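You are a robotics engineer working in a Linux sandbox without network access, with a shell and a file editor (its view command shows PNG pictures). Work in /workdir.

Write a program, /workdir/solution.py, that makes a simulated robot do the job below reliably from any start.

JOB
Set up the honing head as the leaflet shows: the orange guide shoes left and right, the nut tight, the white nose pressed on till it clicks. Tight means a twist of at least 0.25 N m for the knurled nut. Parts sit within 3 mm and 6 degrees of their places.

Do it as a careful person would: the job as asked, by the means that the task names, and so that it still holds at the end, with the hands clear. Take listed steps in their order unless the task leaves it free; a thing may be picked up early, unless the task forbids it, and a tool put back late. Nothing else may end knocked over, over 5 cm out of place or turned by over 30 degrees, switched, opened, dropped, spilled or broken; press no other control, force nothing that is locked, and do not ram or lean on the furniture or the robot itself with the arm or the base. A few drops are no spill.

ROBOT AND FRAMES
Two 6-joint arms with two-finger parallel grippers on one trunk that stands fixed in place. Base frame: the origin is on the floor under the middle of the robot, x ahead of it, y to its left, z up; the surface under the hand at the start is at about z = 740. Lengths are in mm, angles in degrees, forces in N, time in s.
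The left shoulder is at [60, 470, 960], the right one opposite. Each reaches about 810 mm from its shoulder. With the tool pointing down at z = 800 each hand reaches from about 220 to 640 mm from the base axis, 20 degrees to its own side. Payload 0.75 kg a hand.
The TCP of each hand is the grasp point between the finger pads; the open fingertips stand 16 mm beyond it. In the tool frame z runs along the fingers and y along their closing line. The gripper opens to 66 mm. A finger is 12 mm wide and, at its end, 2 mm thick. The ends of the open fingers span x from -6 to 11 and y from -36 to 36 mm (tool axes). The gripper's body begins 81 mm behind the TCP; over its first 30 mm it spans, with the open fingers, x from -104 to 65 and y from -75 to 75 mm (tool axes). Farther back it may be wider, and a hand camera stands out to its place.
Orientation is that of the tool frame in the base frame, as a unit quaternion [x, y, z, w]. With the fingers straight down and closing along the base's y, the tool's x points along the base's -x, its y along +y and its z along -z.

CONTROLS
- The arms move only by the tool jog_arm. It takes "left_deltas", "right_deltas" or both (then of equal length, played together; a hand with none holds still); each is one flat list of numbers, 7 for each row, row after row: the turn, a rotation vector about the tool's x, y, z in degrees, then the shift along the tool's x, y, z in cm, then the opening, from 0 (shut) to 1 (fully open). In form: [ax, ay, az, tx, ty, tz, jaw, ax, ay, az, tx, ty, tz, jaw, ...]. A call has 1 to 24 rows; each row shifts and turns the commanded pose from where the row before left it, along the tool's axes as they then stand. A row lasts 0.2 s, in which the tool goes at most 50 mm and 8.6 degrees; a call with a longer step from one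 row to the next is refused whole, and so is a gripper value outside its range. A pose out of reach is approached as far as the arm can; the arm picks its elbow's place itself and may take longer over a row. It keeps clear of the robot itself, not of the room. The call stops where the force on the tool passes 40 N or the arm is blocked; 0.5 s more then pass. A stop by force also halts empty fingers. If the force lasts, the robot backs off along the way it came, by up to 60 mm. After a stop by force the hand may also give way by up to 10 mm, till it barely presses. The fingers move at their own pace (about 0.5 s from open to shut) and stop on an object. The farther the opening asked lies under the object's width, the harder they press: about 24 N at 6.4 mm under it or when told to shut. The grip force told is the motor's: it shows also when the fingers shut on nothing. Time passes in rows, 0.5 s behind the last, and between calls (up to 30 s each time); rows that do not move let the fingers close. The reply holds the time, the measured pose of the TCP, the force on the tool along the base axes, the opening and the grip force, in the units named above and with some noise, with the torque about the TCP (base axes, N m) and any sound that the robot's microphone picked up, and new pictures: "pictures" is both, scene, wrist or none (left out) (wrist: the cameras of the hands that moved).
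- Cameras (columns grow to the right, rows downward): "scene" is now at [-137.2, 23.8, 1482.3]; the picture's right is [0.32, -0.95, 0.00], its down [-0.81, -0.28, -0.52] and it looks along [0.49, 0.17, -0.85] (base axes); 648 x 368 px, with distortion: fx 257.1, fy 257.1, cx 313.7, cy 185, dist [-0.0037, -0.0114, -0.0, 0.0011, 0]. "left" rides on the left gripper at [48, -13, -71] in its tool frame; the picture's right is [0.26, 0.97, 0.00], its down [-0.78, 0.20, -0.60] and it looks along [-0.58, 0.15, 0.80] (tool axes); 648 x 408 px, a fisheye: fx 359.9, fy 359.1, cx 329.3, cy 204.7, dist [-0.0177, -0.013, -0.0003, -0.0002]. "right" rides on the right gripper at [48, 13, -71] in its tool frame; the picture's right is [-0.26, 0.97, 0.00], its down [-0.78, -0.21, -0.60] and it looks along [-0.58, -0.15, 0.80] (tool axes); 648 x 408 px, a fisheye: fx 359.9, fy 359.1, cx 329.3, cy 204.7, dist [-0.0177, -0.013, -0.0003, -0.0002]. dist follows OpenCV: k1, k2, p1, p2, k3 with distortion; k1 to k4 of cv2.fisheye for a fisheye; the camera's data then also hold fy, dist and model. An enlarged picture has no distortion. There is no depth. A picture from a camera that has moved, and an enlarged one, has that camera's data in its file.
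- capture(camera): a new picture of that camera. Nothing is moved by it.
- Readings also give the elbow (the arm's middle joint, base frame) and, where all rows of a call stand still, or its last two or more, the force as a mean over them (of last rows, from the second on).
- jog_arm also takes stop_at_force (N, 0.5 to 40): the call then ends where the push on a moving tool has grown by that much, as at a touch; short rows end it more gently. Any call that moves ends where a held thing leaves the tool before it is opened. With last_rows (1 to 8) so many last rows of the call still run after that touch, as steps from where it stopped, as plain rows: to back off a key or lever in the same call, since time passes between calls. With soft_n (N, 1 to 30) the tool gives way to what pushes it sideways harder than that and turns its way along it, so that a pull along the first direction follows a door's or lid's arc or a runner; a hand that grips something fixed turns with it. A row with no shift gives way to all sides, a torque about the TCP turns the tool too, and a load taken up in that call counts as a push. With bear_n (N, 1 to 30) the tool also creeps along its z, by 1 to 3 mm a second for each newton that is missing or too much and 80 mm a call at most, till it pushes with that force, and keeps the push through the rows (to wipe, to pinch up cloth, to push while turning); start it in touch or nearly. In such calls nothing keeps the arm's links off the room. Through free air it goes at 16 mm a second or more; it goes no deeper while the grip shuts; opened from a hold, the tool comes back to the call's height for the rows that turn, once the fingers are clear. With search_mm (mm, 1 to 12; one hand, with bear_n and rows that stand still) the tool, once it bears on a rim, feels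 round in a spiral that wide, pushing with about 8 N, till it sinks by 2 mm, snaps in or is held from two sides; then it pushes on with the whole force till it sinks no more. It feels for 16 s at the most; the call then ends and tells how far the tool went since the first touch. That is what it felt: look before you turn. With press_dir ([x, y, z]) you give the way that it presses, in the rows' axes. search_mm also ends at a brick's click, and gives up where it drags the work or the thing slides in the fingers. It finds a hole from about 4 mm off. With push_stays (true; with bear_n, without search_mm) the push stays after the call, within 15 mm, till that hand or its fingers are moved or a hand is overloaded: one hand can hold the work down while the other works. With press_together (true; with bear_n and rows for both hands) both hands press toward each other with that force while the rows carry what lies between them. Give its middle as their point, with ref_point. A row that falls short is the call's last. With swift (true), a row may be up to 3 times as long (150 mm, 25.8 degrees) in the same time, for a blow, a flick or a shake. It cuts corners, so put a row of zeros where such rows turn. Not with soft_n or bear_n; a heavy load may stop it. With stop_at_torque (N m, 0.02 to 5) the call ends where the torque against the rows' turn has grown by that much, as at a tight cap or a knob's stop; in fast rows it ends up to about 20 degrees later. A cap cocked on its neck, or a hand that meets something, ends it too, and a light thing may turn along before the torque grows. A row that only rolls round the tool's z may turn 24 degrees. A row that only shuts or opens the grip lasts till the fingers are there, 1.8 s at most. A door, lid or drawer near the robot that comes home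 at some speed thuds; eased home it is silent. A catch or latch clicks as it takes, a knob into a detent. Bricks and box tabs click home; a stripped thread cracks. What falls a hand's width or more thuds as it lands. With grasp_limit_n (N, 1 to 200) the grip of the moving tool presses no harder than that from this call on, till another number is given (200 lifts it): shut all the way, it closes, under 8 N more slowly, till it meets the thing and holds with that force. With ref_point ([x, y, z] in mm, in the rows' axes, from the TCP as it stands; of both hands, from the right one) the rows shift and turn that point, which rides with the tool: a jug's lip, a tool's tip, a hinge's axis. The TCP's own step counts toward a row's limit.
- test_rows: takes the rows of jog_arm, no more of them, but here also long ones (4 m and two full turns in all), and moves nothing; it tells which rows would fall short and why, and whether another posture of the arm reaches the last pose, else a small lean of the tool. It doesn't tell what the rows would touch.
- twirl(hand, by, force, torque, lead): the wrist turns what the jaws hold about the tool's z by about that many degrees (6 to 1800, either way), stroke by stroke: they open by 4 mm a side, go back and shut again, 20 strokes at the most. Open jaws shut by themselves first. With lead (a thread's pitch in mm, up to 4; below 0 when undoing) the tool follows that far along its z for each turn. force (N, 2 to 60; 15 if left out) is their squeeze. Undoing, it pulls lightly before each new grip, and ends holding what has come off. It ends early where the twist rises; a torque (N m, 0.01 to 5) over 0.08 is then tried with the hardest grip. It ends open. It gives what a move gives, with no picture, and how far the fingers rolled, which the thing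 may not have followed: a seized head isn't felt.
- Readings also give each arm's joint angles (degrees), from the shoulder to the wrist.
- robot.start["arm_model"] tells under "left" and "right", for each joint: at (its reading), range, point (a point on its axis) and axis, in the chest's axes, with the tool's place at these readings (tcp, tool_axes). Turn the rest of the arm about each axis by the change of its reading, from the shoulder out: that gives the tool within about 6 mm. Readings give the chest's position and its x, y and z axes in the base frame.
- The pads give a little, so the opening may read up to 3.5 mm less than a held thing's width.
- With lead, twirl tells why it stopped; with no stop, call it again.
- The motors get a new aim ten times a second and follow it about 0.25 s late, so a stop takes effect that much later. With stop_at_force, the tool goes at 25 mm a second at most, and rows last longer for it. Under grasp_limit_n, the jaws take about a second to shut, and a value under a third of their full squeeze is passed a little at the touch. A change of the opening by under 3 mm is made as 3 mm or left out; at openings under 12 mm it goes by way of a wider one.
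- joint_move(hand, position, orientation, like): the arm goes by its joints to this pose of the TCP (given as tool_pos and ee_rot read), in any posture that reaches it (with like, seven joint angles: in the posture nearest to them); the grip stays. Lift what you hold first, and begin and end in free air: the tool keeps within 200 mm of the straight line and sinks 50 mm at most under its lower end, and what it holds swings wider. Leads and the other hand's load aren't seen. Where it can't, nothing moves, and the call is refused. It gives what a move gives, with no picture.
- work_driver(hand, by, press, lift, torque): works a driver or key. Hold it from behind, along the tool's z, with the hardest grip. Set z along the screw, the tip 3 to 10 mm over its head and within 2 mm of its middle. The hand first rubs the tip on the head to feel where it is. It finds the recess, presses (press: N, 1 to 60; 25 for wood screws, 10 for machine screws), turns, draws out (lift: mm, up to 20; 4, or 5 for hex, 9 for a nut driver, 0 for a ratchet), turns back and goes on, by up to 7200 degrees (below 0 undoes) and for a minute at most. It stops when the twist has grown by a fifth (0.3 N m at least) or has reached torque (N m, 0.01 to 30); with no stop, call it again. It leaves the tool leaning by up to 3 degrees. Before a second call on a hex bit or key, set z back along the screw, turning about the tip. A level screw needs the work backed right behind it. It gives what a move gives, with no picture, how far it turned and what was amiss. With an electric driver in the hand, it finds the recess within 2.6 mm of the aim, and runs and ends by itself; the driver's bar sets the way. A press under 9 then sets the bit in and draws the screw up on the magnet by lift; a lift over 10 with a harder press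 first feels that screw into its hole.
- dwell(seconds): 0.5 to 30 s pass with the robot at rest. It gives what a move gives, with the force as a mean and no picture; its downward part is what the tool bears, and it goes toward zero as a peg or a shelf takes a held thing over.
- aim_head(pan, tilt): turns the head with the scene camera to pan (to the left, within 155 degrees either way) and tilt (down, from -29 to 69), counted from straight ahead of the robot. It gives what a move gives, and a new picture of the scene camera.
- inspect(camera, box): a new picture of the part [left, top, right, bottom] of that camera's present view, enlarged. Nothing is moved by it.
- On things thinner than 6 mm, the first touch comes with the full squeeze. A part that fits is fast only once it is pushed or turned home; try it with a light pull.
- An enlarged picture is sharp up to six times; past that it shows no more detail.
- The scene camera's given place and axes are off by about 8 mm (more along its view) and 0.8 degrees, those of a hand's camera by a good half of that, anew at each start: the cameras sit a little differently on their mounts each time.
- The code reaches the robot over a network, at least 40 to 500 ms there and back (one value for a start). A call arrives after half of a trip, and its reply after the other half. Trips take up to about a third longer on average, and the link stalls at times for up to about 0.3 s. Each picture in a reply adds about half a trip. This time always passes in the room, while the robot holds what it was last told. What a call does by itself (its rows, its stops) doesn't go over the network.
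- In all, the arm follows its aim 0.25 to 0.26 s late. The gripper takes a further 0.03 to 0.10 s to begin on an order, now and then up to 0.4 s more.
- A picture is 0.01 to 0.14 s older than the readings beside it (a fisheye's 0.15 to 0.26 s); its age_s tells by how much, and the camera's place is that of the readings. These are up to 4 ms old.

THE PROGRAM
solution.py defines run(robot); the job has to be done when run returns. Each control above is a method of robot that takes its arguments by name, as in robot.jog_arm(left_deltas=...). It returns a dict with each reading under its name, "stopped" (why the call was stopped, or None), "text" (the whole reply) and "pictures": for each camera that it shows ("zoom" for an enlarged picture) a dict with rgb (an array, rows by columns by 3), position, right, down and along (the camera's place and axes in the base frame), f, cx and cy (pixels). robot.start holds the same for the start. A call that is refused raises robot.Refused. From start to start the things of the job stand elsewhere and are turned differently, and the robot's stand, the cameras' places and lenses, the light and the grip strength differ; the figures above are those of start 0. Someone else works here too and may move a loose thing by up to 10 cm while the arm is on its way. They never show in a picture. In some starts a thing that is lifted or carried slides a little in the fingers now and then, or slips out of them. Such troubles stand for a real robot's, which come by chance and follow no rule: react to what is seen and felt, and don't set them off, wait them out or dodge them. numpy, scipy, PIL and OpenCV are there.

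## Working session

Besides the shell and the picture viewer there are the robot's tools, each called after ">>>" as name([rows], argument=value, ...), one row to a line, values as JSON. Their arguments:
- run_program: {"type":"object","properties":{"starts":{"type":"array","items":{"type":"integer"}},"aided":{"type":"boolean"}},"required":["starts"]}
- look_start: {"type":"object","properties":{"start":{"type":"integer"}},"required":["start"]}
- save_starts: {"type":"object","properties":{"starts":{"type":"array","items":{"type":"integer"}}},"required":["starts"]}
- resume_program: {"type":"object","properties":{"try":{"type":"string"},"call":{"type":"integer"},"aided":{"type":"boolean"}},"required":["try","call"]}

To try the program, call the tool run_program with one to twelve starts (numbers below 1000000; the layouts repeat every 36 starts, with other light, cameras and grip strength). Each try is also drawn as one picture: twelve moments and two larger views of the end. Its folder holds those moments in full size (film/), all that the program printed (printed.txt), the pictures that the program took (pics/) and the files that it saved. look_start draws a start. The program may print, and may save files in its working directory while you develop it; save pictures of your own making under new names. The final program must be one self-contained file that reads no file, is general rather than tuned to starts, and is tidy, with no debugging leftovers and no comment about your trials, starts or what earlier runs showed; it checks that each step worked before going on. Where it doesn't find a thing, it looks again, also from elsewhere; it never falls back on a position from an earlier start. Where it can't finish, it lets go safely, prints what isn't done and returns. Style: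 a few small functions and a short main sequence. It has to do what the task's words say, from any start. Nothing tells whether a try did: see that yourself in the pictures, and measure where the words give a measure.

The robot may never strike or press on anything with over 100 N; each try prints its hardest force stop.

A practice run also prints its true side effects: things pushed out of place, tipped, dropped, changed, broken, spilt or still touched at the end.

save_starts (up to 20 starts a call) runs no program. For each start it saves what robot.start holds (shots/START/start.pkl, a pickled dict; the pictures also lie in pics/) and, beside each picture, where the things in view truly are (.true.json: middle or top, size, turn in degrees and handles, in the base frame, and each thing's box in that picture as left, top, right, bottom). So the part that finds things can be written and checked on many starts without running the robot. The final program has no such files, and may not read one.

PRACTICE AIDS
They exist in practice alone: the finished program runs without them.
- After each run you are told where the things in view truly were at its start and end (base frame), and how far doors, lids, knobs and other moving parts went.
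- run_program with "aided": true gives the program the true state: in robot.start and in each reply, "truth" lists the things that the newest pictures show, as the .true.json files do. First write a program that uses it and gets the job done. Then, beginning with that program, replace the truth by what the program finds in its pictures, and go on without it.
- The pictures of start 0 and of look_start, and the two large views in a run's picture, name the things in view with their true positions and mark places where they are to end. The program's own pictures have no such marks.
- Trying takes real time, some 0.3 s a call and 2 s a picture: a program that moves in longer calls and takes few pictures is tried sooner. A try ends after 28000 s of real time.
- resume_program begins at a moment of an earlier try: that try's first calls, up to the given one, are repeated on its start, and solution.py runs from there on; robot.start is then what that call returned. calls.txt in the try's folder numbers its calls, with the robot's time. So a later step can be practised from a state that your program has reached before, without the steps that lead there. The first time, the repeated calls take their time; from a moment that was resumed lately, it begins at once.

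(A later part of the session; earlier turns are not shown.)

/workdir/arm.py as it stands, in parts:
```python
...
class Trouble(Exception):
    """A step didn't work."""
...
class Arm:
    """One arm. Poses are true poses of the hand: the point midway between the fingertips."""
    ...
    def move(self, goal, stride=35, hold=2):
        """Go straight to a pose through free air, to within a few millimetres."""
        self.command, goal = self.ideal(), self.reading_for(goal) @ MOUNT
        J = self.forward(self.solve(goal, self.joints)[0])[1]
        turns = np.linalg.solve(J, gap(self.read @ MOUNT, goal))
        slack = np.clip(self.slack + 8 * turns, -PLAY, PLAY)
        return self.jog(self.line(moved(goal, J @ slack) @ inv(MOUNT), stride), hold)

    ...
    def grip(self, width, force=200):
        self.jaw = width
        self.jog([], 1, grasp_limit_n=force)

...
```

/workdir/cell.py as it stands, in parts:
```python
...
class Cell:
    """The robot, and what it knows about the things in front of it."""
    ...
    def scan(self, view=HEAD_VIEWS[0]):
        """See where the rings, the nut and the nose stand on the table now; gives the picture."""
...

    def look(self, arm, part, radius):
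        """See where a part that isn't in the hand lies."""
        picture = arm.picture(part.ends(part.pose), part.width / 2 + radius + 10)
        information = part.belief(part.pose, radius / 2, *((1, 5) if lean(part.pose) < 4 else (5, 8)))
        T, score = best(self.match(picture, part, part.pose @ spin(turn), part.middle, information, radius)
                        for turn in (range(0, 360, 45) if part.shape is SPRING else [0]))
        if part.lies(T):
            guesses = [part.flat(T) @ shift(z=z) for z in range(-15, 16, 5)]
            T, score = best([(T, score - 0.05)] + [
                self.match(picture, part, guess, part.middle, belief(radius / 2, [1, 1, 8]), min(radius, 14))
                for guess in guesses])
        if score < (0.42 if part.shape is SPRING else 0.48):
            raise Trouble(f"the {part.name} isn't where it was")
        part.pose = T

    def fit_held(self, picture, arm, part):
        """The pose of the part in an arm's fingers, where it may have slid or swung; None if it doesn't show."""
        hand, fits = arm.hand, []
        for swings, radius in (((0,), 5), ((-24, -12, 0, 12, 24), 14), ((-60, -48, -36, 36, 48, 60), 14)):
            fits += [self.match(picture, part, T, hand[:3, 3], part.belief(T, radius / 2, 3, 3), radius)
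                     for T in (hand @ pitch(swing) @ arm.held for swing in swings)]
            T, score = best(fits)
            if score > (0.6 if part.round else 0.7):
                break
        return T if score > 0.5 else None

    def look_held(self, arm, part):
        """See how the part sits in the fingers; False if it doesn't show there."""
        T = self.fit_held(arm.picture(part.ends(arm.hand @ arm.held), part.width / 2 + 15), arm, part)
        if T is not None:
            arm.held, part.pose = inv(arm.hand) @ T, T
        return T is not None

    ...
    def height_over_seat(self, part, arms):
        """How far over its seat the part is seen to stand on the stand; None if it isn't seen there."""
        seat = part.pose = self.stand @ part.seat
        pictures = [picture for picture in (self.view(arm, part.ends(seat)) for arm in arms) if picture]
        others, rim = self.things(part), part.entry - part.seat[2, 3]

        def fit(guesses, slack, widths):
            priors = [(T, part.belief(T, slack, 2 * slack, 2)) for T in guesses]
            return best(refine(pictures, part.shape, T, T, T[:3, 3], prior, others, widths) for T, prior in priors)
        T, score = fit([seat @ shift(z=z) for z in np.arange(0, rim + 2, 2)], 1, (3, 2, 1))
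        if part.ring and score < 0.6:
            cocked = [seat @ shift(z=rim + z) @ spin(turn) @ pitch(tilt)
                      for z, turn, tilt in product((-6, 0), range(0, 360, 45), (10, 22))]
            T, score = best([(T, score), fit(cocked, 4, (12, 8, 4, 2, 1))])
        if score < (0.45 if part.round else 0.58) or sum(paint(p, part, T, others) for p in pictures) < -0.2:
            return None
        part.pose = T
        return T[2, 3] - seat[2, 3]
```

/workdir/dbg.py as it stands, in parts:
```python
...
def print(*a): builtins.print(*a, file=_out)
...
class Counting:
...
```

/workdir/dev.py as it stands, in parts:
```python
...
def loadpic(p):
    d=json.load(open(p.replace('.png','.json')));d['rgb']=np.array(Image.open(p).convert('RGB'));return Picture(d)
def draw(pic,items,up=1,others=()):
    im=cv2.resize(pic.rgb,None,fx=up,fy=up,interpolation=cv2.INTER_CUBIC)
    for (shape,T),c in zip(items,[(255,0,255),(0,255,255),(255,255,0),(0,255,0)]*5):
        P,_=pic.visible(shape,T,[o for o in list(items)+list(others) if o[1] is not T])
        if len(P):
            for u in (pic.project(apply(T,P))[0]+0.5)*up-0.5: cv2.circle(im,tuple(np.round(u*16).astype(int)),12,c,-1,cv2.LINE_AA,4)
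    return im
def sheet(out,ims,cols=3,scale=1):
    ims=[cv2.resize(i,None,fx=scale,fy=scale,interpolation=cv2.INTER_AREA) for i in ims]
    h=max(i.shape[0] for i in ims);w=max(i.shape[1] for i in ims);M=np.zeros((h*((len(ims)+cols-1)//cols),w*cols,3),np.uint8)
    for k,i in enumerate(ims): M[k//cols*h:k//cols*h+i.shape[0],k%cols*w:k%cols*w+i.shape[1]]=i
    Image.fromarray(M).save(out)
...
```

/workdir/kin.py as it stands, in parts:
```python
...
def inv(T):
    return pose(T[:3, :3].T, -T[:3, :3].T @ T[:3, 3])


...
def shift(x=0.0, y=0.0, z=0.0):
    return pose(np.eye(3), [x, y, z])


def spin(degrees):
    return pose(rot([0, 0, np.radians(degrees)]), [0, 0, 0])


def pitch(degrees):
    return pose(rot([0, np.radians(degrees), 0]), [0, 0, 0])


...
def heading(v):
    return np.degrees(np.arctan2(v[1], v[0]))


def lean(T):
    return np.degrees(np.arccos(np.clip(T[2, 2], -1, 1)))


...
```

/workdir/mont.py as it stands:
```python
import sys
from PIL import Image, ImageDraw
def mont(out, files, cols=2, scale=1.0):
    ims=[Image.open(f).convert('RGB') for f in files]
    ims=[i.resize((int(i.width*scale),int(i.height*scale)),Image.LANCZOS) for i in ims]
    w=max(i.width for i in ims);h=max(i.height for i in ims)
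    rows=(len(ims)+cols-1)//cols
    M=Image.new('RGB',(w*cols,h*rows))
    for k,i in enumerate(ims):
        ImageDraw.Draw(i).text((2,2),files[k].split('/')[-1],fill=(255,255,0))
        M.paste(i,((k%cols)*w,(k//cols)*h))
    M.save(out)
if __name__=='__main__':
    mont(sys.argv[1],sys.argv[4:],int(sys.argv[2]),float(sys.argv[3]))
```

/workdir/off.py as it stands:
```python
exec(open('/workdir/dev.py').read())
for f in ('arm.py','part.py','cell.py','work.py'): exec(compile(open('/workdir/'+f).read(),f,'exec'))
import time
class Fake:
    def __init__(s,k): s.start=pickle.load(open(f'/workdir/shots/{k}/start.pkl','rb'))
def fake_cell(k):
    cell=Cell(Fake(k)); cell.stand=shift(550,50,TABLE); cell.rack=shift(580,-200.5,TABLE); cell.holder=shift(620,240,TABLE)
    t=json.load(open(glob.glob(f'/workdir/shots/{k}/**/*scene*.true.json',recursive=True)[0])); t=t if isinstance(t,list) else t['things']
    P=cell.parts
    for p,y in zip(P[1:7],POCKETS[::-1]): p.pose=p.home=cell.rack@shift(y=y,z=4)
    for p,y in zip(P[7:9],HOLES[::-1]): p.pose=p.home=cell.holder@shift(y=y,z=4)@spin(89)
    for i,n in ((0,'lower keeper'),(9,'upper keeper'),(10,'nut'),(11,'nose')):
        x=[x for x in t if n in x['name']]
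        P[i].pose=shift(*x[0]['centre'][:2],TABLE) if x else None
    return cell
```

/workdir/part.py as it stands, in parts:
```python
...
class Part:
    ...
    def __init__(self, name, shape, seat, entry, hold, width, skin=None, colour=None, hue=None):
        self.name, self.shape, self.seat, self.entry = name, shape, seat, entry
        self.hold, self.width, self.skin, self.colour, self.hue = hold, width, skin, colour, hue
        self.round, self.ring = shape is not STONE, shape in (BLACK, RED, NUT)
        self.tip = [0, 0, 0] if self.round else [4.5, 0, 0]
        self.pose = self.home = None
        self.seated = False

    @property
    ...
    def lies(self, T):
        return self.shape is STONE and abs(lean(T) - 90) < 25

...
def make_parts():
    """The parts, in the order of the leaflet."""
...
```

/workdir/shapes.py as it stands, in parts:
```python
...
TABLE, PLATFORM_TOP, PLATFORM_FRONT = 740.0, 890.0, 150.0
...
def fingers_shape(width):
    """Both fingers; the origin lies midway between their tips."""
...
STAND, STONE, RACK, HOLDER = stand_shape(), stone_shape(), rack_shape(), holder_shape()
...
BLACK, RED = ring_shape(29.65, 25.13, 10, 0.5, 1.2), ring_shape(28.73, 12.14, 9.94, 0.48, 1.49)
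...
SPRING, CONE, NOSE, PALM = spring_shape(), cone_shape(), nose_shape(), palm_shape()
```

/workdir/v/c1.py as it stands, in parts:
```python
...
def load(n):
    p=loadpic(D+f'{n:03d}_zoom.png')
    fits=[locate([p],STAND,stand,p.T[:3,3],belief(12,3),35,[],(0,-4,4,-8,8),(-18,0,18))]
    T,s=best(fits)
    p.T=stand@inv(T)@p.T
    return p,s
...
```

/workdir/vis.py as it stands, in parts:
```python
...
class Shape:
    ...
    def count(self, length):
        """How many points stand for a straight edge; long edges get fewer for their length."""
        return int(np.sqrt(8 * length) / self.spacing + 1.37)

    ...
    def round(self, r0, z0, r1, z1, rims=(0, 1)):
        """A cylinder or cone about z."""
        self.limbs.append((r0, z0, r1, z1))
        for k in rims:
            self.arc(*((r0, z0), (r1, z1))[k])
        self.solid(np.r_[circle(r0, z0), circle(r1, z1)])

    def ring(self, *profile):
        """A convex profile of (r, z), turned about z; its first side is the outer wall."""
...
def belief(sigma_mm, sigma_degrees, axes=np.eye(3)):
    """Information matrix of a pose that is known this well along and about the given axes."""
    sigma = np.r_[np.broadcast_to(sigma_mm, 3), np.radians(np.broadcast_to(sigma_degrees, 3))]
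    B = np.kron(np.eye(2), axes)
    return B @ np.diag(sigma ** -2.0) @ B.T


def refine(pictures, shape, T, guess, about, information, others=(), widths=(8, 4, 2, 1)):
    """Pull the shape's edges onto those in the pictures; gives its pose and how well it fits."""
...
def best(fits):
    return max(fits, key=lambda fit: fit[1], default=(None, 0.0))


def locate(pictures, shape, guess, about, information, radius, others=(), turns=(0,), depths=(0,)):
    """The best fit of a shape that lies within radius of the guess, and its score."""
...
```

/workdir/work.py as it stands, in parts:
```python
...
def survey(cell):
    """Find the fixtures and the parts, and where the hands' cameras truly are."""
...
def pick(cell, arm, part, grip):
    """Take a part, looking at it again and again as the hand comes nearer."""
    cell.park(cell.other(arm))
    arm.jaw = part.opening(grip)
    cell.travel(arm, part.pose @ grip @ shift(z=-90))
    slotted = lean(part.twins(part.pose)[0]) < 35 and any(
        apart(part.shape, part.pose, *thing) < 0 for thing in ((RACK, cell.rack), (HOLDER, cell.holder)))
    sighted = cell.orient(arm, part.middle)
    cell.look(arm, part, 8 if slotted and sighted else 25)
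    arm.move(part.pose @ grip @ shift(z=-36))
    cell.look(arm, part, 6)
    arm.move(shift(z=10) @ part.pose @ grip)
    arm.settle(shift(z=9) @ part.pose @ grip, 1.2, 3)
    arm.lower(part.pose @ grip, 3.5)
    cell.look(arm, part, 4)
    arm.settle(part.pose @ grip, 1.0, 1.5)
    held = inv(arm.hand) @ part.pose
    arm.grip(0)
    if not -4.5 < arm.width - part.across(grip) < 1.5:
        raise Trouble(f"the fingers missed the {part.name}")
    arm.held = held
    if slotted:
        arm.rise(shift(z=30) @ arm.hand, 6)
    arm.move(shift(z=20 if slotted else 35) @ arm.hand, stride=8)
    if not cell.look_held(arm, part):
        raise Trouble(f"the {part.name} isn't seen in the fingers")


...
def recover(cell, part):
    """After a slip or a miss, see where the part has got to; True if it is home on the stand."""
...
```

View /tmp/m1.png

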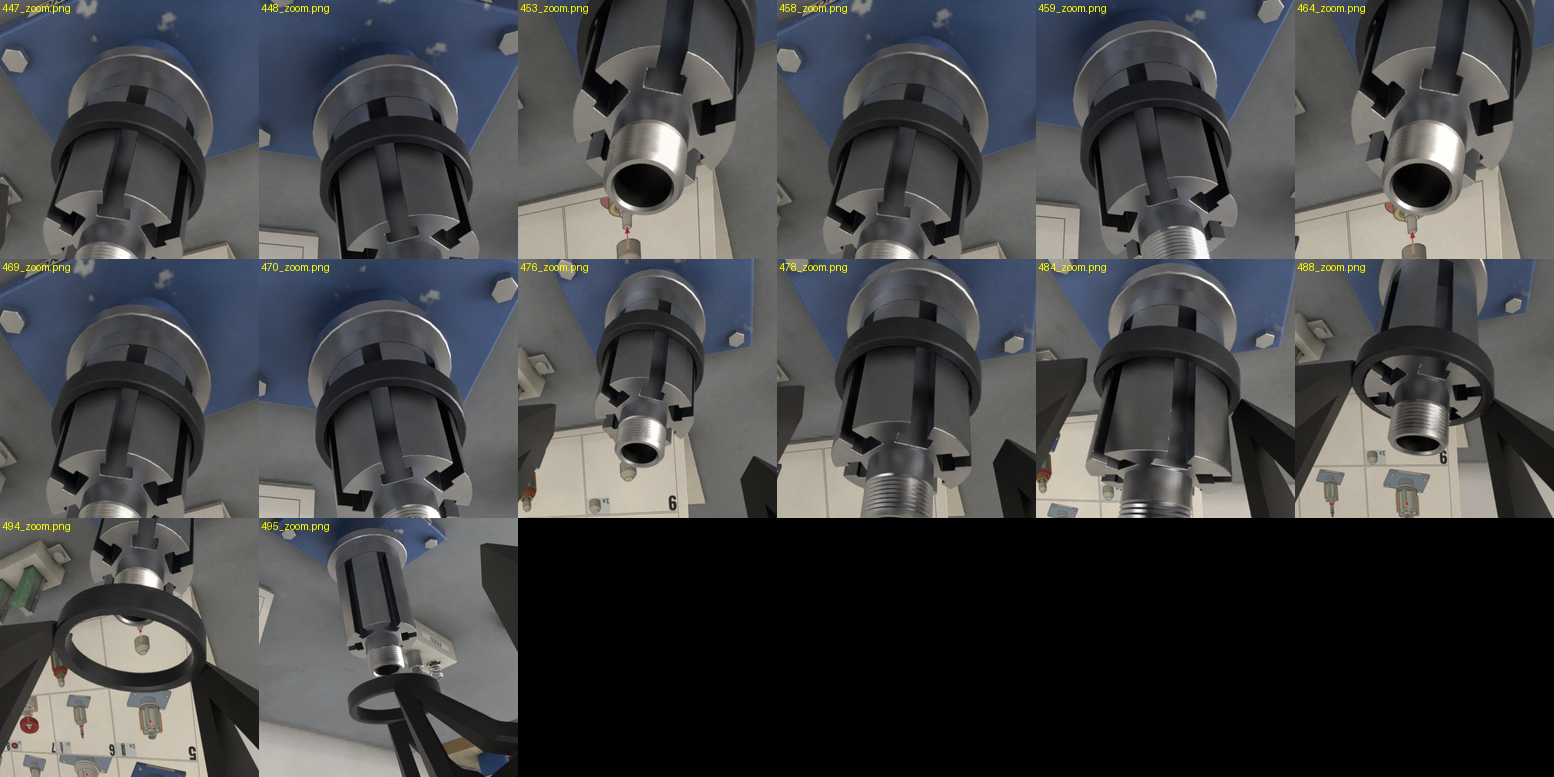

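```bash
cd /workdir && cat > v/c2.py <<'E'
exec(open('/workdir/off.py').read())
D='/workdir/runs/035_start23/pics/'
stand=shift(550,50,TABLE)
C=pickle.load(open('/tmp/c1.pkl','rb'))
part=make_parts()[0]; seat=stand@part.seat; others=[(STAND,stand)]; rim=part.entry-part.seat[2,3]
ims=[]
for pair,v in C.items():
    pictures=[]
    for n,(T,s) in zip(pair,v):
        p=loadpic(D+f'{n:03d}_zoom.png'); p.T=T
        if s>0.5: pictures.append(p)
    def fit(guesses, slack, widths):
        priors = [(T, part.belief(T, slack, 2 * slack, 2)) for T in guesses]
        return best(refine(pictures, part.shape, T, T, T[:3, 3], prior, others, widths) for T, prior in priors)
    t=time.time()
    T,s=fit([seat @ shift(z=z) for z in np.arange(0, rim + 2, 2)], 1, (3, 2, 1))
    T2,s2=fit([seat @ shift(z=rim + z) @ spin(turn) @ pitch(tilt) for z, turn, tilt in product((-6, 0), range(0, 360, 45), (10, 22))], 4, (12, 8, 4, 2, 1))
    t1=time.time()
    T3,s3=fit([seat @ shift(z=z) @ spin(turn) @ pitch(7) for z, turn in product(np.arange(4,rim,8), range(0, 360, 90))], 3, (12, 8, 4, 2, 1))
    d=lambda T,s:f"s{s:.2f} {(T[:3,3]-seat[:3,3]).round(1)} lean {lean(T):.1f} az {heading(T[:,2]):.0f}"
    print(pair,len(pictures),d(T,s),'|',d(T2,s2),'|',d(T3,s3),f'{t1-t:.1f} {time.time()-t1:.1f}',flush=True)
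    if pair[0] in (228,349,469):
        for p in pictures: ims+= [draw(p,[(BLACK,T)],others=others),draw(p,[(BLACK,T3)],others=others)]
sheet('/tmp/m1.png',ims,4,0.6)
E
python3 v/c2.py
```

```text
(101, 102) 2 s0.27 [ 0.2 -0.3 70.1] lean 0.4 az -140 | s0.75 [-0.1 -0.2 62.2] lean 15.0 az -41 | s0.52 [-1.6  1.6 64.9] lean 14.8 az -45 3.8 2.8
(228, 229) 2 s0.43 [-0.1  0.  26.8] lean 2.4 az -48 | s0.30 [ 1.2  1.6 74.1] lean 5.9 az -92 | s0.76 [-0.4  0.2 25.4] lean 6.3 az -42 3.7 2.9
(236, 237) 2 s0.43 [-0.2  0.1 26.6] lean 2.7 az -40 | s0.30 [ 2.9  3.8 74.4] lean 10.2 az -109 | s0.76 [-0.4  0.3 25.5] lean 6.3 az -42 3.9 2.9
(296, 297) 2 s0.43 [-0.2  0.1 26.8] lean 2.5 az -49 | s0.27 [ 4.   2.8 75.4] lean 11.7 az -138 | s0.76 [-0.4  0.2 25.5] lean 6.3 az -42 3.9 3.0
(345, 346) 1 s0.79 [-1.1  0.9 26.8] lean 6.4 az -45 | s0.26 [ 2.3  0.9 70.9] lean 5.7 az -15 | s0.79 [-1.1  0.9 26.8] lean 6.5 az -45 2.2 1.5
(349, 350) 2 s0.47 [-0.  0. 25.] lean 3.6 az -36 | s0.21 [ 6.2  0.9 71.7] lean 16.0 az 155 | s0.72 [-0.4  0.3 25.6] lean 6.3 az -45 4.1 2.9
(360, 361) 1 s0.79 [-1.1  0.9 26.9] lean 6.4 az -45 | s0.27 [ 2.7  0.3 71.8] lean 3.9 az -68 | s0.79 [-1.2  1.  26.8] lean 6.5 az -45 2.0 1.4
(378, 379) 2 s0.44 [-0.1  0.1 26.7] lean 2.6 az -47 | s0.28 [ 3.3  4.4 74.9] lean 12.7 az -115 | s0.75 [-0.3  0.2 25.4] lean 6.2 az -41 3.8 2.8
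(432, 433) 2 s0.75 [-0.5  0.3 25.6] lean 6.4 az -42 | s0.23 [ 3.2 -3.6 69.6] lean 5.0 az 29 | s0.75 [-0.6  0.3 25.6] lean 6.4 az -41 3.8 2.7
(435, 436) 2 s0.75 [-0.5  0.4 25.6] lean 6.4 az -43 | s0.25 [ 3.  -3.8 69.6] lean 5.6 az 31 | s0.75 [-0.5  0.4 25.6] lean 6.5 az -42 3.7 2.7
(447, 448) 2 s0.75 [-0.5  0.3 25.6] lean 6.4 az -43 | s0.25 [ 3.7  1.  74.5] lean 6.6 az -150 | s0.76 [-0.5  0.3 25.6] lean 6.4 az -43 3.8 2.7
(458, 459) 2 s0.74 [-0.5  0.3 25.6] lean 6.3 az -43 | s0.20 [ 3.4 -3.4 69.1] lean 6.3 az 32 | s0.74 [-0.5  0.3 25.6] lean 6.4 az -42 4.1 3.0
(469, 470) 2 s0.75 [-0.5  0.3 25.6] lean 6.3 az -43 | s0.23 [ 2.6 -4.1 69.8] lean 6.9 az 33 | s0.75 [-0.5  0.3 25.6] lean 6.4 az -43 3.9 2.9
```

View /tmp/m1.png

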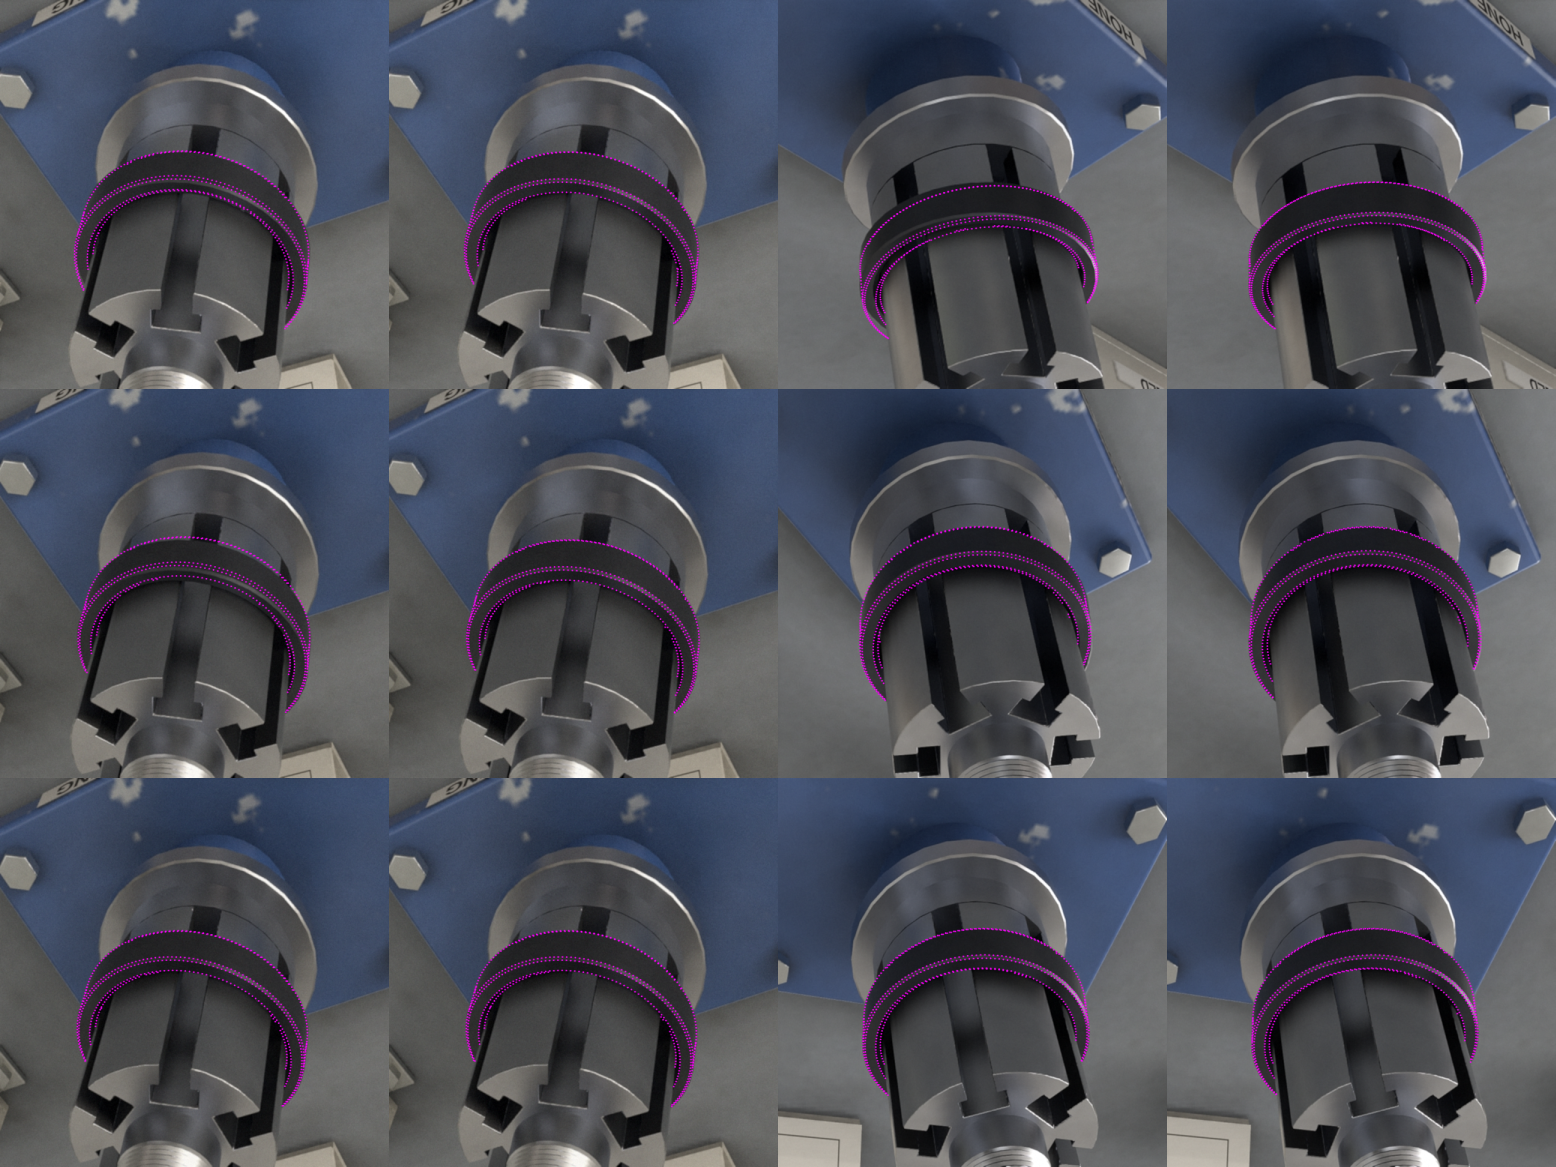

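```bash
cd /workdir && ls runs/035_start21/pics/*scene.png | sed 's#.*/##;s/_scene.png//' | sort -n | tr '\n' ' '; cat e31.py; cat ck.py
```

```text
000 011 013 027 120 239 312 478 585 696 809 920 969 1008 1078 1142 1208 1424 
def restore(robot, blob):
    import base64, zlib
    d = pickle.loads(zlib.decompress(base64.b64decode(blob)))
    now = robot.start; robot.start = d['start']; robot.n = d['n']
    cell = Cell(robot); cell.__dict__.update(d['cell'])
    for a, s in zip(cell.arms, d['arms']): a.__dict__.update(s); a.reply = now
    for q, p in zip(cell.parts, d['parts']): q.pose, q.home, q.seated = p['pose'], p['home'], p['seated']
    return cell
def run(robot):
    cell = restore(Counting(robot), STATE); left = cell.left; z = RING_TOP
    def arc(start, end, step):
        return [cell.beside(azimuth, 0, 32, z + 5.5) for azimuth in np.arange(start, end + step / 2, step)]
    left.jaw = 54
    left.move(shift(z=15) @ arc(5, 5, 1)[0])
    for width in (54, 0, 54, 0):
        cell.height_over_seat(cell.parts[10], [left])
        left.settle(arc(5, 5, 1)[0], 1.5, 1.5)
        left.grip(width)
        way, out = arc(5, -47, -4), []
        for A, B in zip(way, way[1:]):
            left.jog([left.reading_for(B) @ inv(left.reading_for(A)) @ left.command])
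            out.append((round(left.roll_torque, 2), round(-left.reply['left_moment'][2], 2), round(heading(left.hand[:, 2])), left.width))
        say(width, left.reply['left_grasp_force']); [say(np.array(c)) for c in zip(*out)]
        left.grip(54)
        left.sweep(arc(heading(left.hand[:, 2]) + 7.5, 0, 7.5) + arc(5, 5, 1))
    left.move(shift(z=70) @ left.hand, 15)
import sys,base64,zlib,pickle
b=open(sys.argv[1],'rb').read()
open('/workdir/state.py','w').write('\nSTATE = '+repr(base64.b64encode(zlib.compress(b)).decode())+'\n');print('call',pickle.loads(b)['n'])
```

```bash
cd /workdir && F=$(ls runs/035_start21/pics/*zoom.png | awk -F/ '{split($NF,a,"_"); print a[1]+0, $0}' | sort -n | awk '$1>=920 && $1<=1079{print $2}'); python3 mont.py /tmp/m1.png 6 0.4 $F
```

```text
(no output)
```

View /tmp/m1.png

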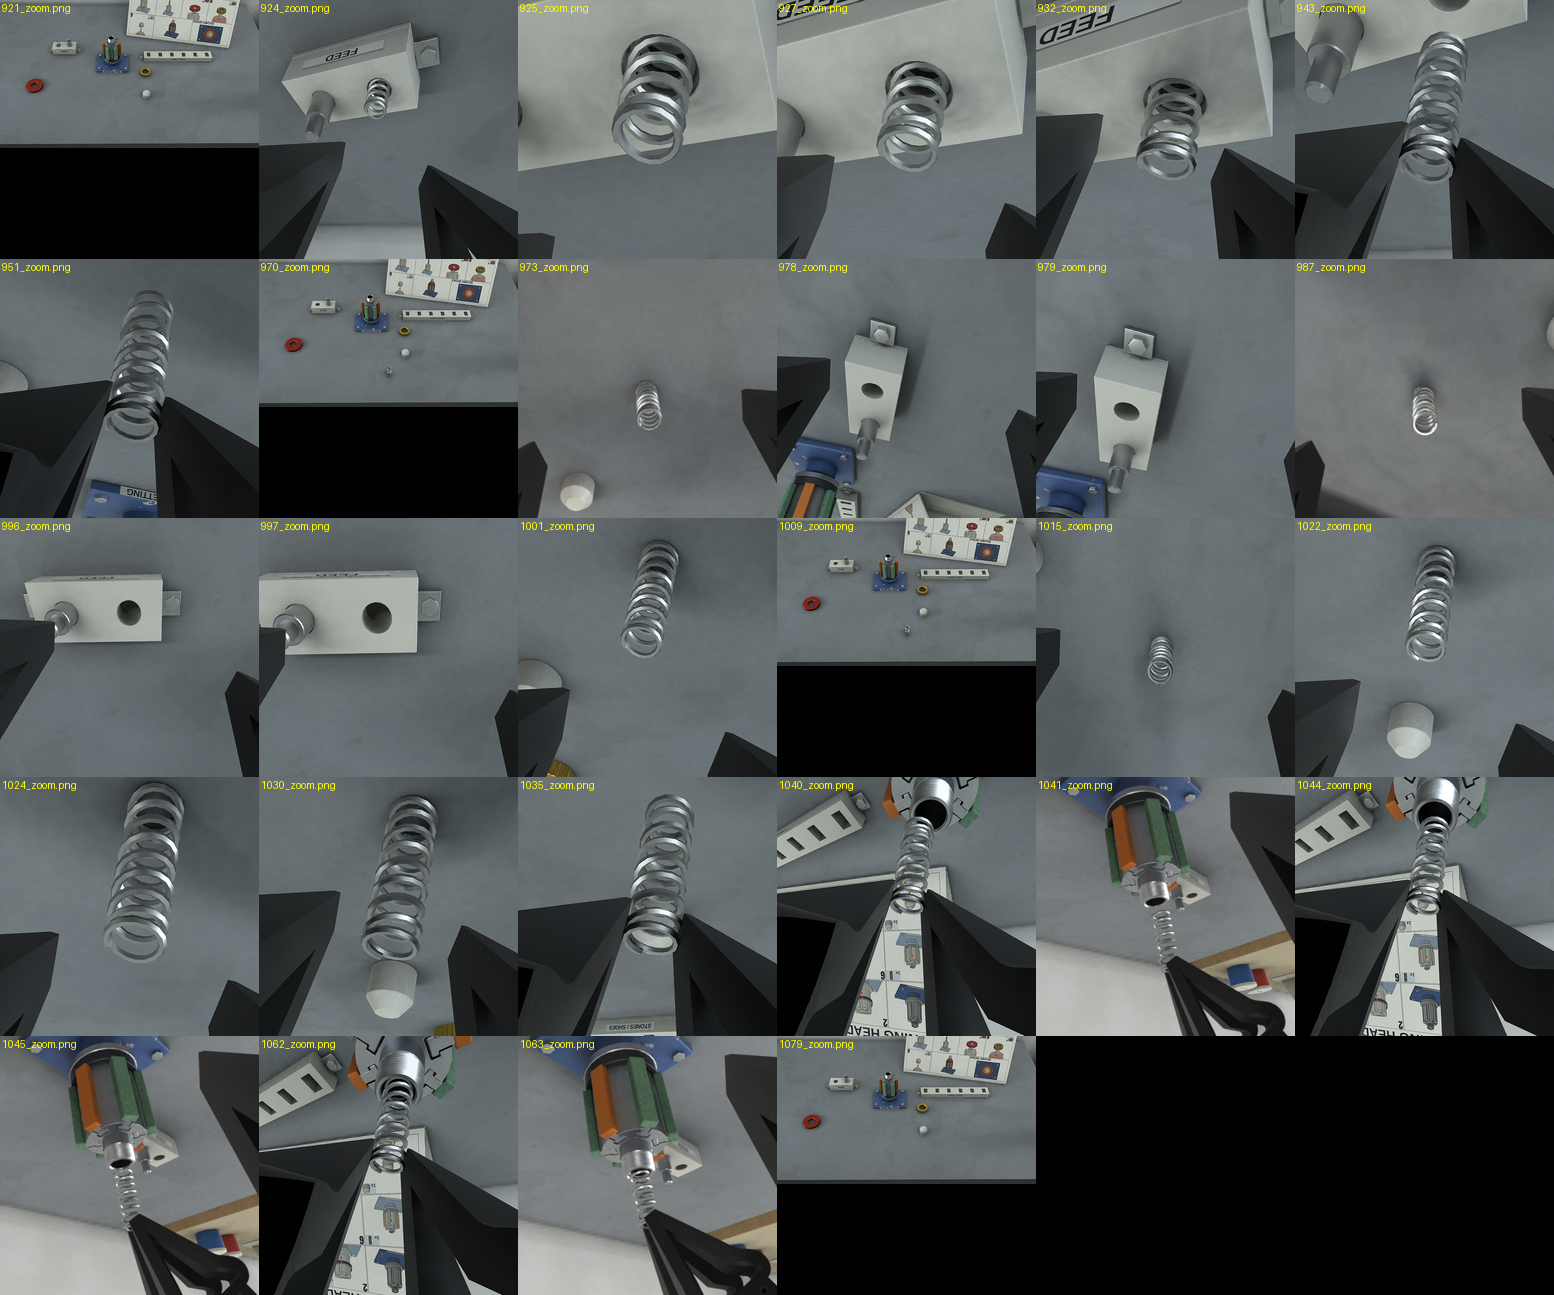

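```bash
cd /workdir && for d in runs/03[0134]_start*; do echo "${d#runs/} $(awk '/MOUNT spring/{f=1} /CHECKPOINT done7/{f=0} f' $d/log.txt | awk '/SPRING s=/{s=substr($3,3)+0; if($4!=r||1){ if(s>m)m=s }; k=1; next} k&&!/^  L/{printf "%.2f ",m; m=0;k=0} /^<pick/{printf "| "} /^At the/{printf "!! "}')"; done
```

```text
030_start14 0.63 0.66 0.67 0.62 | 0.73 0.74 0.76 
030_start15 0.61 0.66 0.70 0.68 | 0.74 0.73 0.75 
030_start16 0.63 0.67 0.66 0.64 | 0.72 0.72 0.72 
030_start17 0.62 0.67 0.69 0.62 | 0.75 0.74 0.75 
031_start18 0.59 0.67 0.68 0.61 | 0.65 0.65 0.65 
031_start19 0.61 0.65 0.68 0.62 | 0.75 0.74 0.73 
031_start36 0.63 0.67 0.67 0.62 | 0.72 0.74 0.76 
031_start37 0.59 0.68 0.68 0.61 | 0.74 0.76 0.76 
031_start40 0.62 0.66 0.66 0.63 | 0.73 0.75 0.74 
031_start41 0.59 0.65 0.68 0.63 | 0.75 0.75 0.76 
031_start43 0.62 0.68 0.66 0.61 | 0.71 0.71 0.69 
031_start47 0.62 0.66 0.72 0.66 | 0.75 0.76 0.79 
033_start38 0.60 0.63 0.70 0.61 | 0.69 0.66 0.68 
033_start39 0.61 0.69 0.70 0.61 | 0.74 0.74 0.76 
033_start42 0.61 0.67 0.69 0.64 | 0.71 0.70 0.73 
033_start44 0.60 0.66 0.67 0.63 | 0.75 0.75 0.74 
033_start45 0.62 0.67 0.70 0.63 | 0.71 0.70 0.71 
033_start46 0.63 0.67 0.68 0.64 | 0.74 0.75 0.74 
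033_start48 0.64 0.69 0.70 0.65 | 0.71 0.73 0.76 
033_start49 0.63 0.68 0.70 0.65 | 0.70 0.71 0.72 
033_start50 0.64 0.66 0.67 0.61 | 0.77 0.76 0.77 
033_start51 0.63 0.67 0.69 0.63 | 0.75 0.74 0.73 
033_start52 0.64 0.66 0.67 0.60 | 0.70 0.70 0.70 0.69 0.73 
033_start53 0.59 0.65 0.65 0.60 | 0.70 0.72 0.72 
034_start54 0.65 0.68 0.69 0.59 | 0.71 0.65 0.68 
034_start55 0.62 0.64 0.66 0.62 | 0.71 0.70 0.72 
034_start72 0.63 0.66 0.69 0.66 | 0.68 0.69 0.70 
034_start73 0.65 0.70 0.71 0.68 | 0.78 0.79 0.78 
034_start74 0.64 0.66 0.65 0.59 | 0.70 0.69 0.69 
034_start75 0.62 0.70 0.71 0.66 | 0.75 0.76 0.78 
034_start76 0.64 0.68 0.68 0.63 | 0.73 0.74 0.77 
034_start77 0.66 0.69 0.72 0.68 | 0.76 0.77 0.79 
034_start78 0.65 0.71 0.71 0.64 | 0.75 0.77 0.79 
034_start79 0.64 0.70 0.70 0.65 | 0.74 0.75 0.73 
034_start80 0.64 0.67 0.73 0.66 | 0.71 0.72 0.73 
034_start81 0.63 0.66 0.70 0.67 | 0.70 0.71 0.74 
```

```bash
cd /workdir && cat > v/c3.py <<'E'
exec(open('/workdir/off.py').read())
D='/workdir/runs/035_start21/pics/'
st=pickle.load(open('/workdir/shots/0/start.pkl','rb'))
class R: start=st
arm=Arm(R(),'left'); part=make_parts()[7]
ims=[]
for n in (932,943,951,1030,1035):
    p=loadpic(D+f'{n:03d}_zoom.png')
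    # hand from the camera
    j=json.load(open(D+f'{n:03d}_zoom.json'))
    hand=p.T@inv(arm.eye)
    w=14 if n in (943,951,1035) else 31
    f=best(locate([p],fingers_shape(w),shift(*d*p.T[:3,2])@hand,hand[:3,3],belief(6,0.5),12) for d in (-6,0,6))
    hand=f[0]; p.cover=[(fingers_shape(w),hand)]
    res=[]
    for turn in range(0,360,30):
        g=hand@inv(part.grip(turn,30))
        T,s=locate([p],SPRING,g,hand[:3,3],part.belief(g,3,3,8),8,[],depths=(-4,0,4))
        res.append((T,s,turn))
    T,s,turn=max(res,key=lambda r:r[1])
    print(n,f'fingers {f[1]:.2f}',[f'{r[1]:.2f}' for r in res],turn,(inv(T)@hand)[:3,3],f'{heading((inv(T)@hand)[:,2]):.0f}',flush=True)
    ims.append(draw(p,[(SPRING,T)]))
sheet('/tmp/m1.png',ims,3,0.8)
E
python3 v/c3.py
```

```text
932 fingers 0.96 ['0.42', '0.40', '0.41', '0.42', '0.43', '0.42', '0.41', '0.42', '0.42', '0.42', '0.42', '0.42'] 120 [-0.44  2.9  37.62] 126
943 fingers 0.85 ['0.44', '0.42', '0.56', '0.46', '0.46', '0.45', '0.47', '0.61', '0.62', '0.61', '0.46', '0.44'] 240 [-0.84 -2.38 36.52] -122
951 fingers 0.87 ['0.45', '0.50', '0.42', '0.44', '0.58', '0.45', '0.47', '0.58', '0.58', '0.48', '0.44', '0.45'] 120 [-1.64  1.73 34.95] 121
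1030 fingers 0.95 ['0.59', '0.54', '0.61', '0.62', '0.60', '0.64', '0.65', '0.64', '0.61', '0.54', '0.58', '0.59'] 180 [-0.41 -1.22 38.37] -170
1035 fingers 0.86 ['0.59', '0.60', '0.61', '0.58', '0.60', '0.63', '0.64', '0.64', '0.62', '0.60', '0.60', '0.59'] 180 [-3.65 -1.12 36.52] -170
```

View /tmp/m1.png

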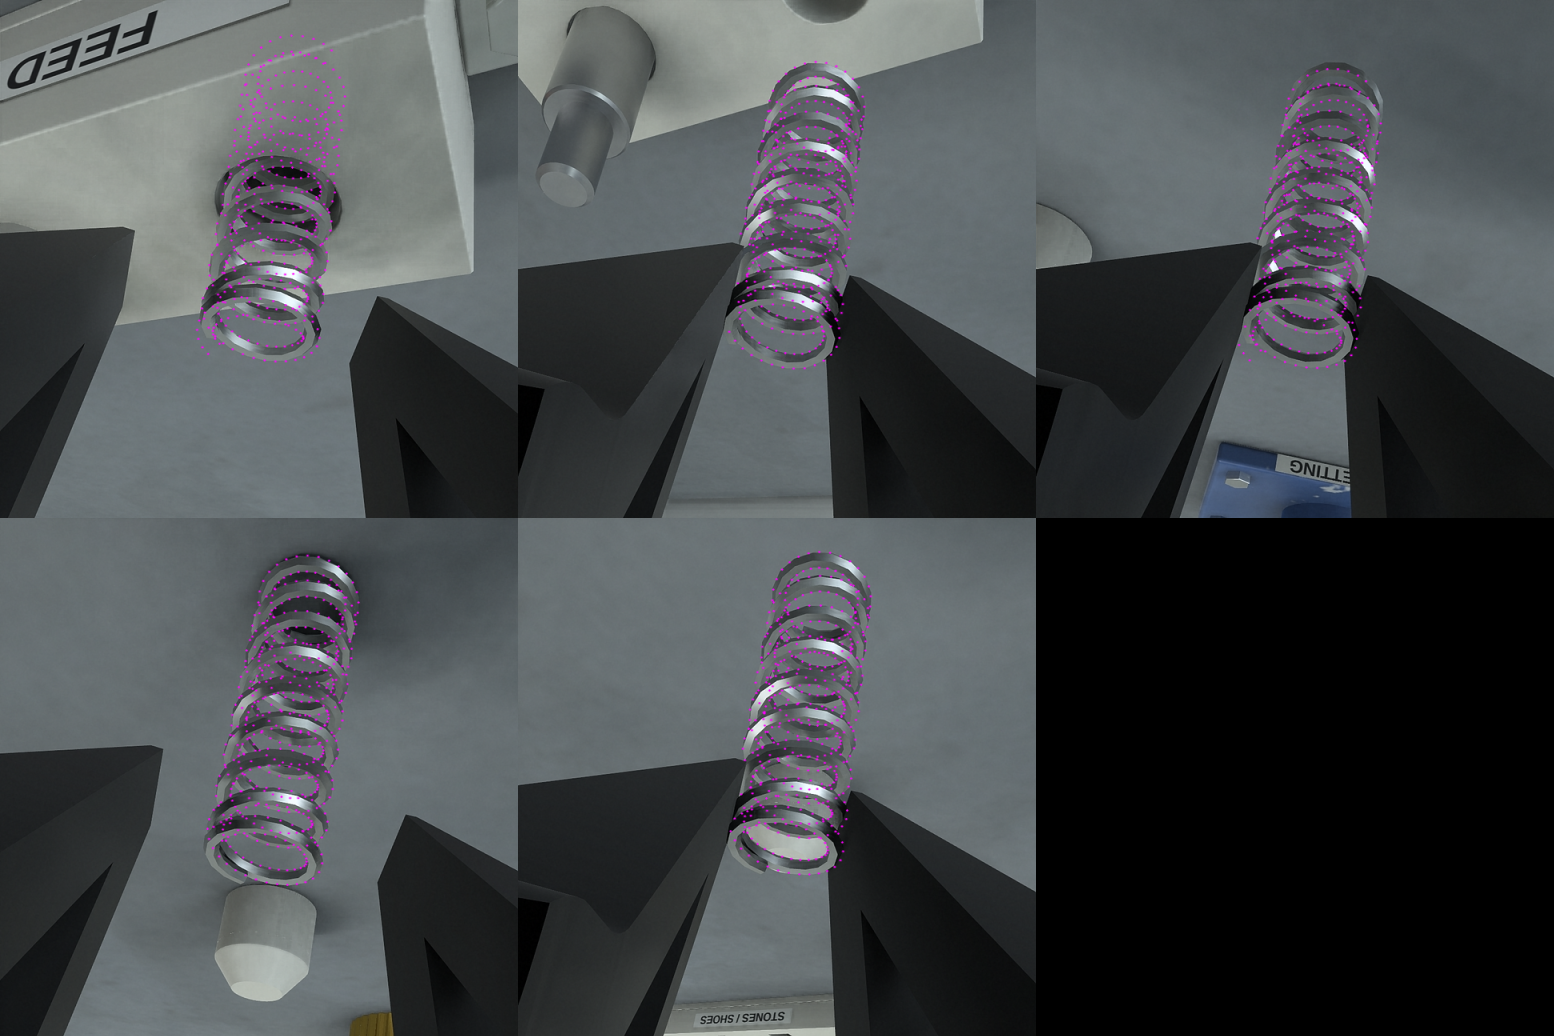

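```bash
cd /workdir && python3 - <<'E'
def sub(f,a,b):
    s=open(f).read(); assert s.count(a)==1,(f,a,s.count(a)); open(f,'w').write(s.replace(a,b))
sub('part.py','''        self.pose = self.home = None
        self.seated = False
''','''        self.phases = range(0, 360, 45) if shape is SPRING else (0,)  # turns at which a coil may be found
        self.pose = self.home = None
        self.seated = False
''')
sub('cell.py','''    def look(self, arm, part, radius):
        """See where a part that isn't in the hand lies."""
''','''    def look(self, arm, part, grip, radius):
        """See where a part that isn't in the hand lies; gives the grip, which doesn't turn with a round part."""
''')
sub('cell.py','''                        for turn in (range(0, 360, 45) if part.shape is SPRING else [0]))
''','''                        for turn in part.phases)
''')
sub('cell.py','''            raise Trouble(f"the {part.name} isn't where it was")
        part.pose = T
''','''            raise Trouble(f"the {part.name} isn't where it was")
        turned, part.pose = heading((inv(part.pose) @ T)[:, 0]), T
        return spin(-turned) @ grip if part.round else grip
''')
sub('cell.py','def fit_held(self, picture, arm, part):','def fit_held(self, picture, arm, part, turns=(0,)):')
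sub('cell.py','''                     for T in (hand @ pitch(swing) @ arm.held for swing in swings)]
''','''                     for T in (hand @ pitch(swing) @ arm.held @ spin(turn) for swing in swings for turn in turns)]
''')
sub('cell.py','def look_held(self, arm, part):','def look_held(self, arm, part, turns=(0,)):')
sub('cell.py','part.width / 2 + 15), arm, part)','part.width / 2 + 15), arm, part, turns)')
sub('cell.py','''            cocked = [seat @ shift(z=rim + z) @ spin(turn) @ pitch(tilt)
                      for z, turn, tilt in product((-6, 0), range(0, 360, 45), (10, 22))]
''','''            on_rim = product((rim - 6, rim), range(0, 360, 45), (10, 22))
            wedged = product(np.arange(4, rim, 8), range(0, 360, 90), (7,))
            cocked = [seat @ shift(z=z) @ spin(turn) @ pitch(tilt) for z, turn, tilt in (*on_rim, *wedged)]
''')
sub('work.py','    cell.look(arm, part, 8 if slotted and sighted else 25)','    grip = cell.look(arm, part, grip, 8 if slotted and sighted else 25)')
sub('work.py','    cell.look(arm, part, 6)','    grip = cell.look(arm, part, grip, 6)')
sub('work.py','    cell.look(arm, part, 4)','    grip = cell.look(arm, part, grip, 4)')
sub('work.py','    if not cell.look_held(arm, part):','    if not cell.look_held(arm, part, part.phases):')
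E
grep -n "\.look(" *.py | grep -v "^solution\|^e[0-9]"; sed -i 's/for z, turn in product(np.arange(4,rim,8), range(0, 360, 90))\], 3,/for z, turn in product(np.arange(4,rim,8), range(0, 360, 90))], 4,/' v/c2.py; python3 v/c2.py | cut -d'|' -f1,3
cat > e32.py <<'E'


def run(robot):
    VERBOSE[0] = True
    robot = Counting(robot)
    st = robot.start
    robot.start = {**FIRST, **{k: v for k, v in st.items() if k != 'pictures'}}
    cell = Cell(robot); ring = cell.parts[0]
    ring.pose = shift(550, 50, TABLE + 66)
    for arm in cell.arms:
        arm.jaw = 66
        arm.move(shift(z=max(0, TABLE + 200 - arm.hand[2, 3])) @ arm.hand)
    survey(cell)
    cell.before = cell.scan()
    ring.pose = cell.stand @ ring.seat
    try:
        print('RECOVER', recover(cell, ring))
        _mount(cell, ring)
    finally:
        _out.flush()
E
sed -n 425,436p runs/035_start23/calls.txt; python3 - <<'E'
import pickle
st=pickle.load(open('/workdir/shots/0/start.pkl','rb')); print(st.keys()); print({k:v for k,v in st['pictures']['left'].items() if k!='rgb'})
E
cat runs/035_start23/pics/000_left.json
```

```text
work.py:51:    grip = cell.look(arm, part, grip, 8 if slotted and sighted else 25)
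work.py:53:    grip = cell.look(arm, part, grip, 6)
work.py:57:    grip = cell.look(arm, part, grip, 4)
(101, 102) 2 s0.27 [ 0.2 -0.3 70.1] lean 0.4 az -140 | s0.52 [-1.6  1.6 64.9] lean 14.8 az -45 3.8 2.8
(228, 229) 2 s0.43 [-0.1  0.  26.8] lean 2.4 az -48 | s0.76 [-0.4  0.2 25.4] lean 6.3 az -42 3.7 2.8
(236, 237) 2 s0.43 [-0.2  0.1 26.6] lean 2.7 az -40 | s0.76 [-0.4  0.3 25.5] lean 6.3 az -42 3.8 2.9
(296, 297) 2 s0.43 [-0.2  0.1 26.8] lean 2.5 az -49 | s0.76 [-0.4  0.3 25.5] lean 6.3 az -42 3.8 2.8
(345, 346) 1 s0.79 [-1.1  0.9 26.8] lean 6.4 az -45 | s0.79 [-1.1  0.9 26.8] lean 6.5 az -45 2.0 1.4
(349, 350) 2 s0.47 [-0.  0. 25.] lean 3.6 az -36 | s0.72 [-0.4  0.3 25.6] lean 6.3 az -45 3.9 3.0
(360, 361) 1 s0.79 [-1.1  0.9 26.9] lean 6.4 az -45 | s0.79 [-1.2  1.  26.8] lean 6.5 az -45 2.1 1.5
(378, 379) 2 s0.44 [-0.1  0.1 26.7] lean 2.6 az -47 | s0.75 [-0.4  0.2 25.4] lean 6.2 az -41 4.0 3.0
(432, 433) 2 s0.75 [-0.5  0.3 25.6] lean 6.4 az -42 | s0.75 [-0.6  0.3 25.6] lean 6.4 az -41 4.1 2.9
(435, 436) 2 s0.75 [-0.5  0.4 25.6] lean 6.4 az -43 | s0.75 [-0.5  0.4 25.6] lean 6.4 az -42 3.8 2.9
(447, 448) 2 s0.75 [-0.5  0.3 25.6] lean 6.4 az -43 | s0.76 [-0.5  0.3 25.6] lean 6.4 az -43 4.0 2.9
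(458, 459) 2 s0.74 [-0.5  0.3 25.6] lean 6.3 az -43 | s0.74 [-0.5  0.3 25.6] lean 6.3 az -42 4.3 3.1
(469, 470) 2 s0.75 [-0.5  0.3 25.6] lean 6.3 az -43 | s0.75 [-0.5  0.3 25.6] lean 6.4 az -43 4.1 2.9
425 1234.2 s jog_arm
426 1234.3 s inspect
427 1236.0 s jog_arm
428 1237.3 s jog_arm
429 1238.7 s jog_arm
430 1240.1 s jog_arm
431 1241.4 s jog_arm
432 1241.5 s inspect
433 1243.4 s jog_arm
434 1245.8 s jog_arm
435 1245.8 s inspect
436 1247.3 s jog_arm
dict_keys(['stopped', 'text', 't', 'left_tool_pos', 'left_ee_rot', 'left_wrist_force', 'left_moment', 'left_grip_width', 'left_grasp_force', 'left_joint angles', 'left_elbow', 'right_tool_pos', 'right_ee_rot', 'right_wrist_force', 'right_moment', 'right_grip_width', 'right_grasp_force', 'right_joint angles', 'right_elbow', 'chest position', 'chest axes', 'head pan, tilt', 'pictures', 'arm_model'])
{'position': array([ 277.5,  126.5, 1108.6]), 'right': array([-0.2526,  0.9674,  0.0182]), 'down': array([0.7848, 0.1939, 0.5887]), 'along': array([ 0.566 ,  0.163 , -0.8081]), 'f': 359.9, 'cx': 329.3, 'cy': 204.7, 'fy': 359.1, 'dist': array([-0.0177, -0.013 , -0.0003, -0.0002]), 'model': 'fisheye', 'age_s': 0.179}
{"position": [284.5, 108.3, 1080.9], "right": [-0.2523, 0.9674, 0.0195], "down": [0.7839, 0.1925, 0.5902], "along": [0.5672, 0.1642, -0.807], "f": 359.9, "cx": 329.3, "cy": 204.7, "fy": 359.1, "dist": [-0.0177, -0.013, -0.0003, -0.0002], "model": "fisheye", "age_s": 0.219}
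```

>>> save_starts(starts=[23])

```text
shots/23: start.pkl, pics/000_scene.true.json, pics/000_right.true.json, pics/000_left.true.json
```

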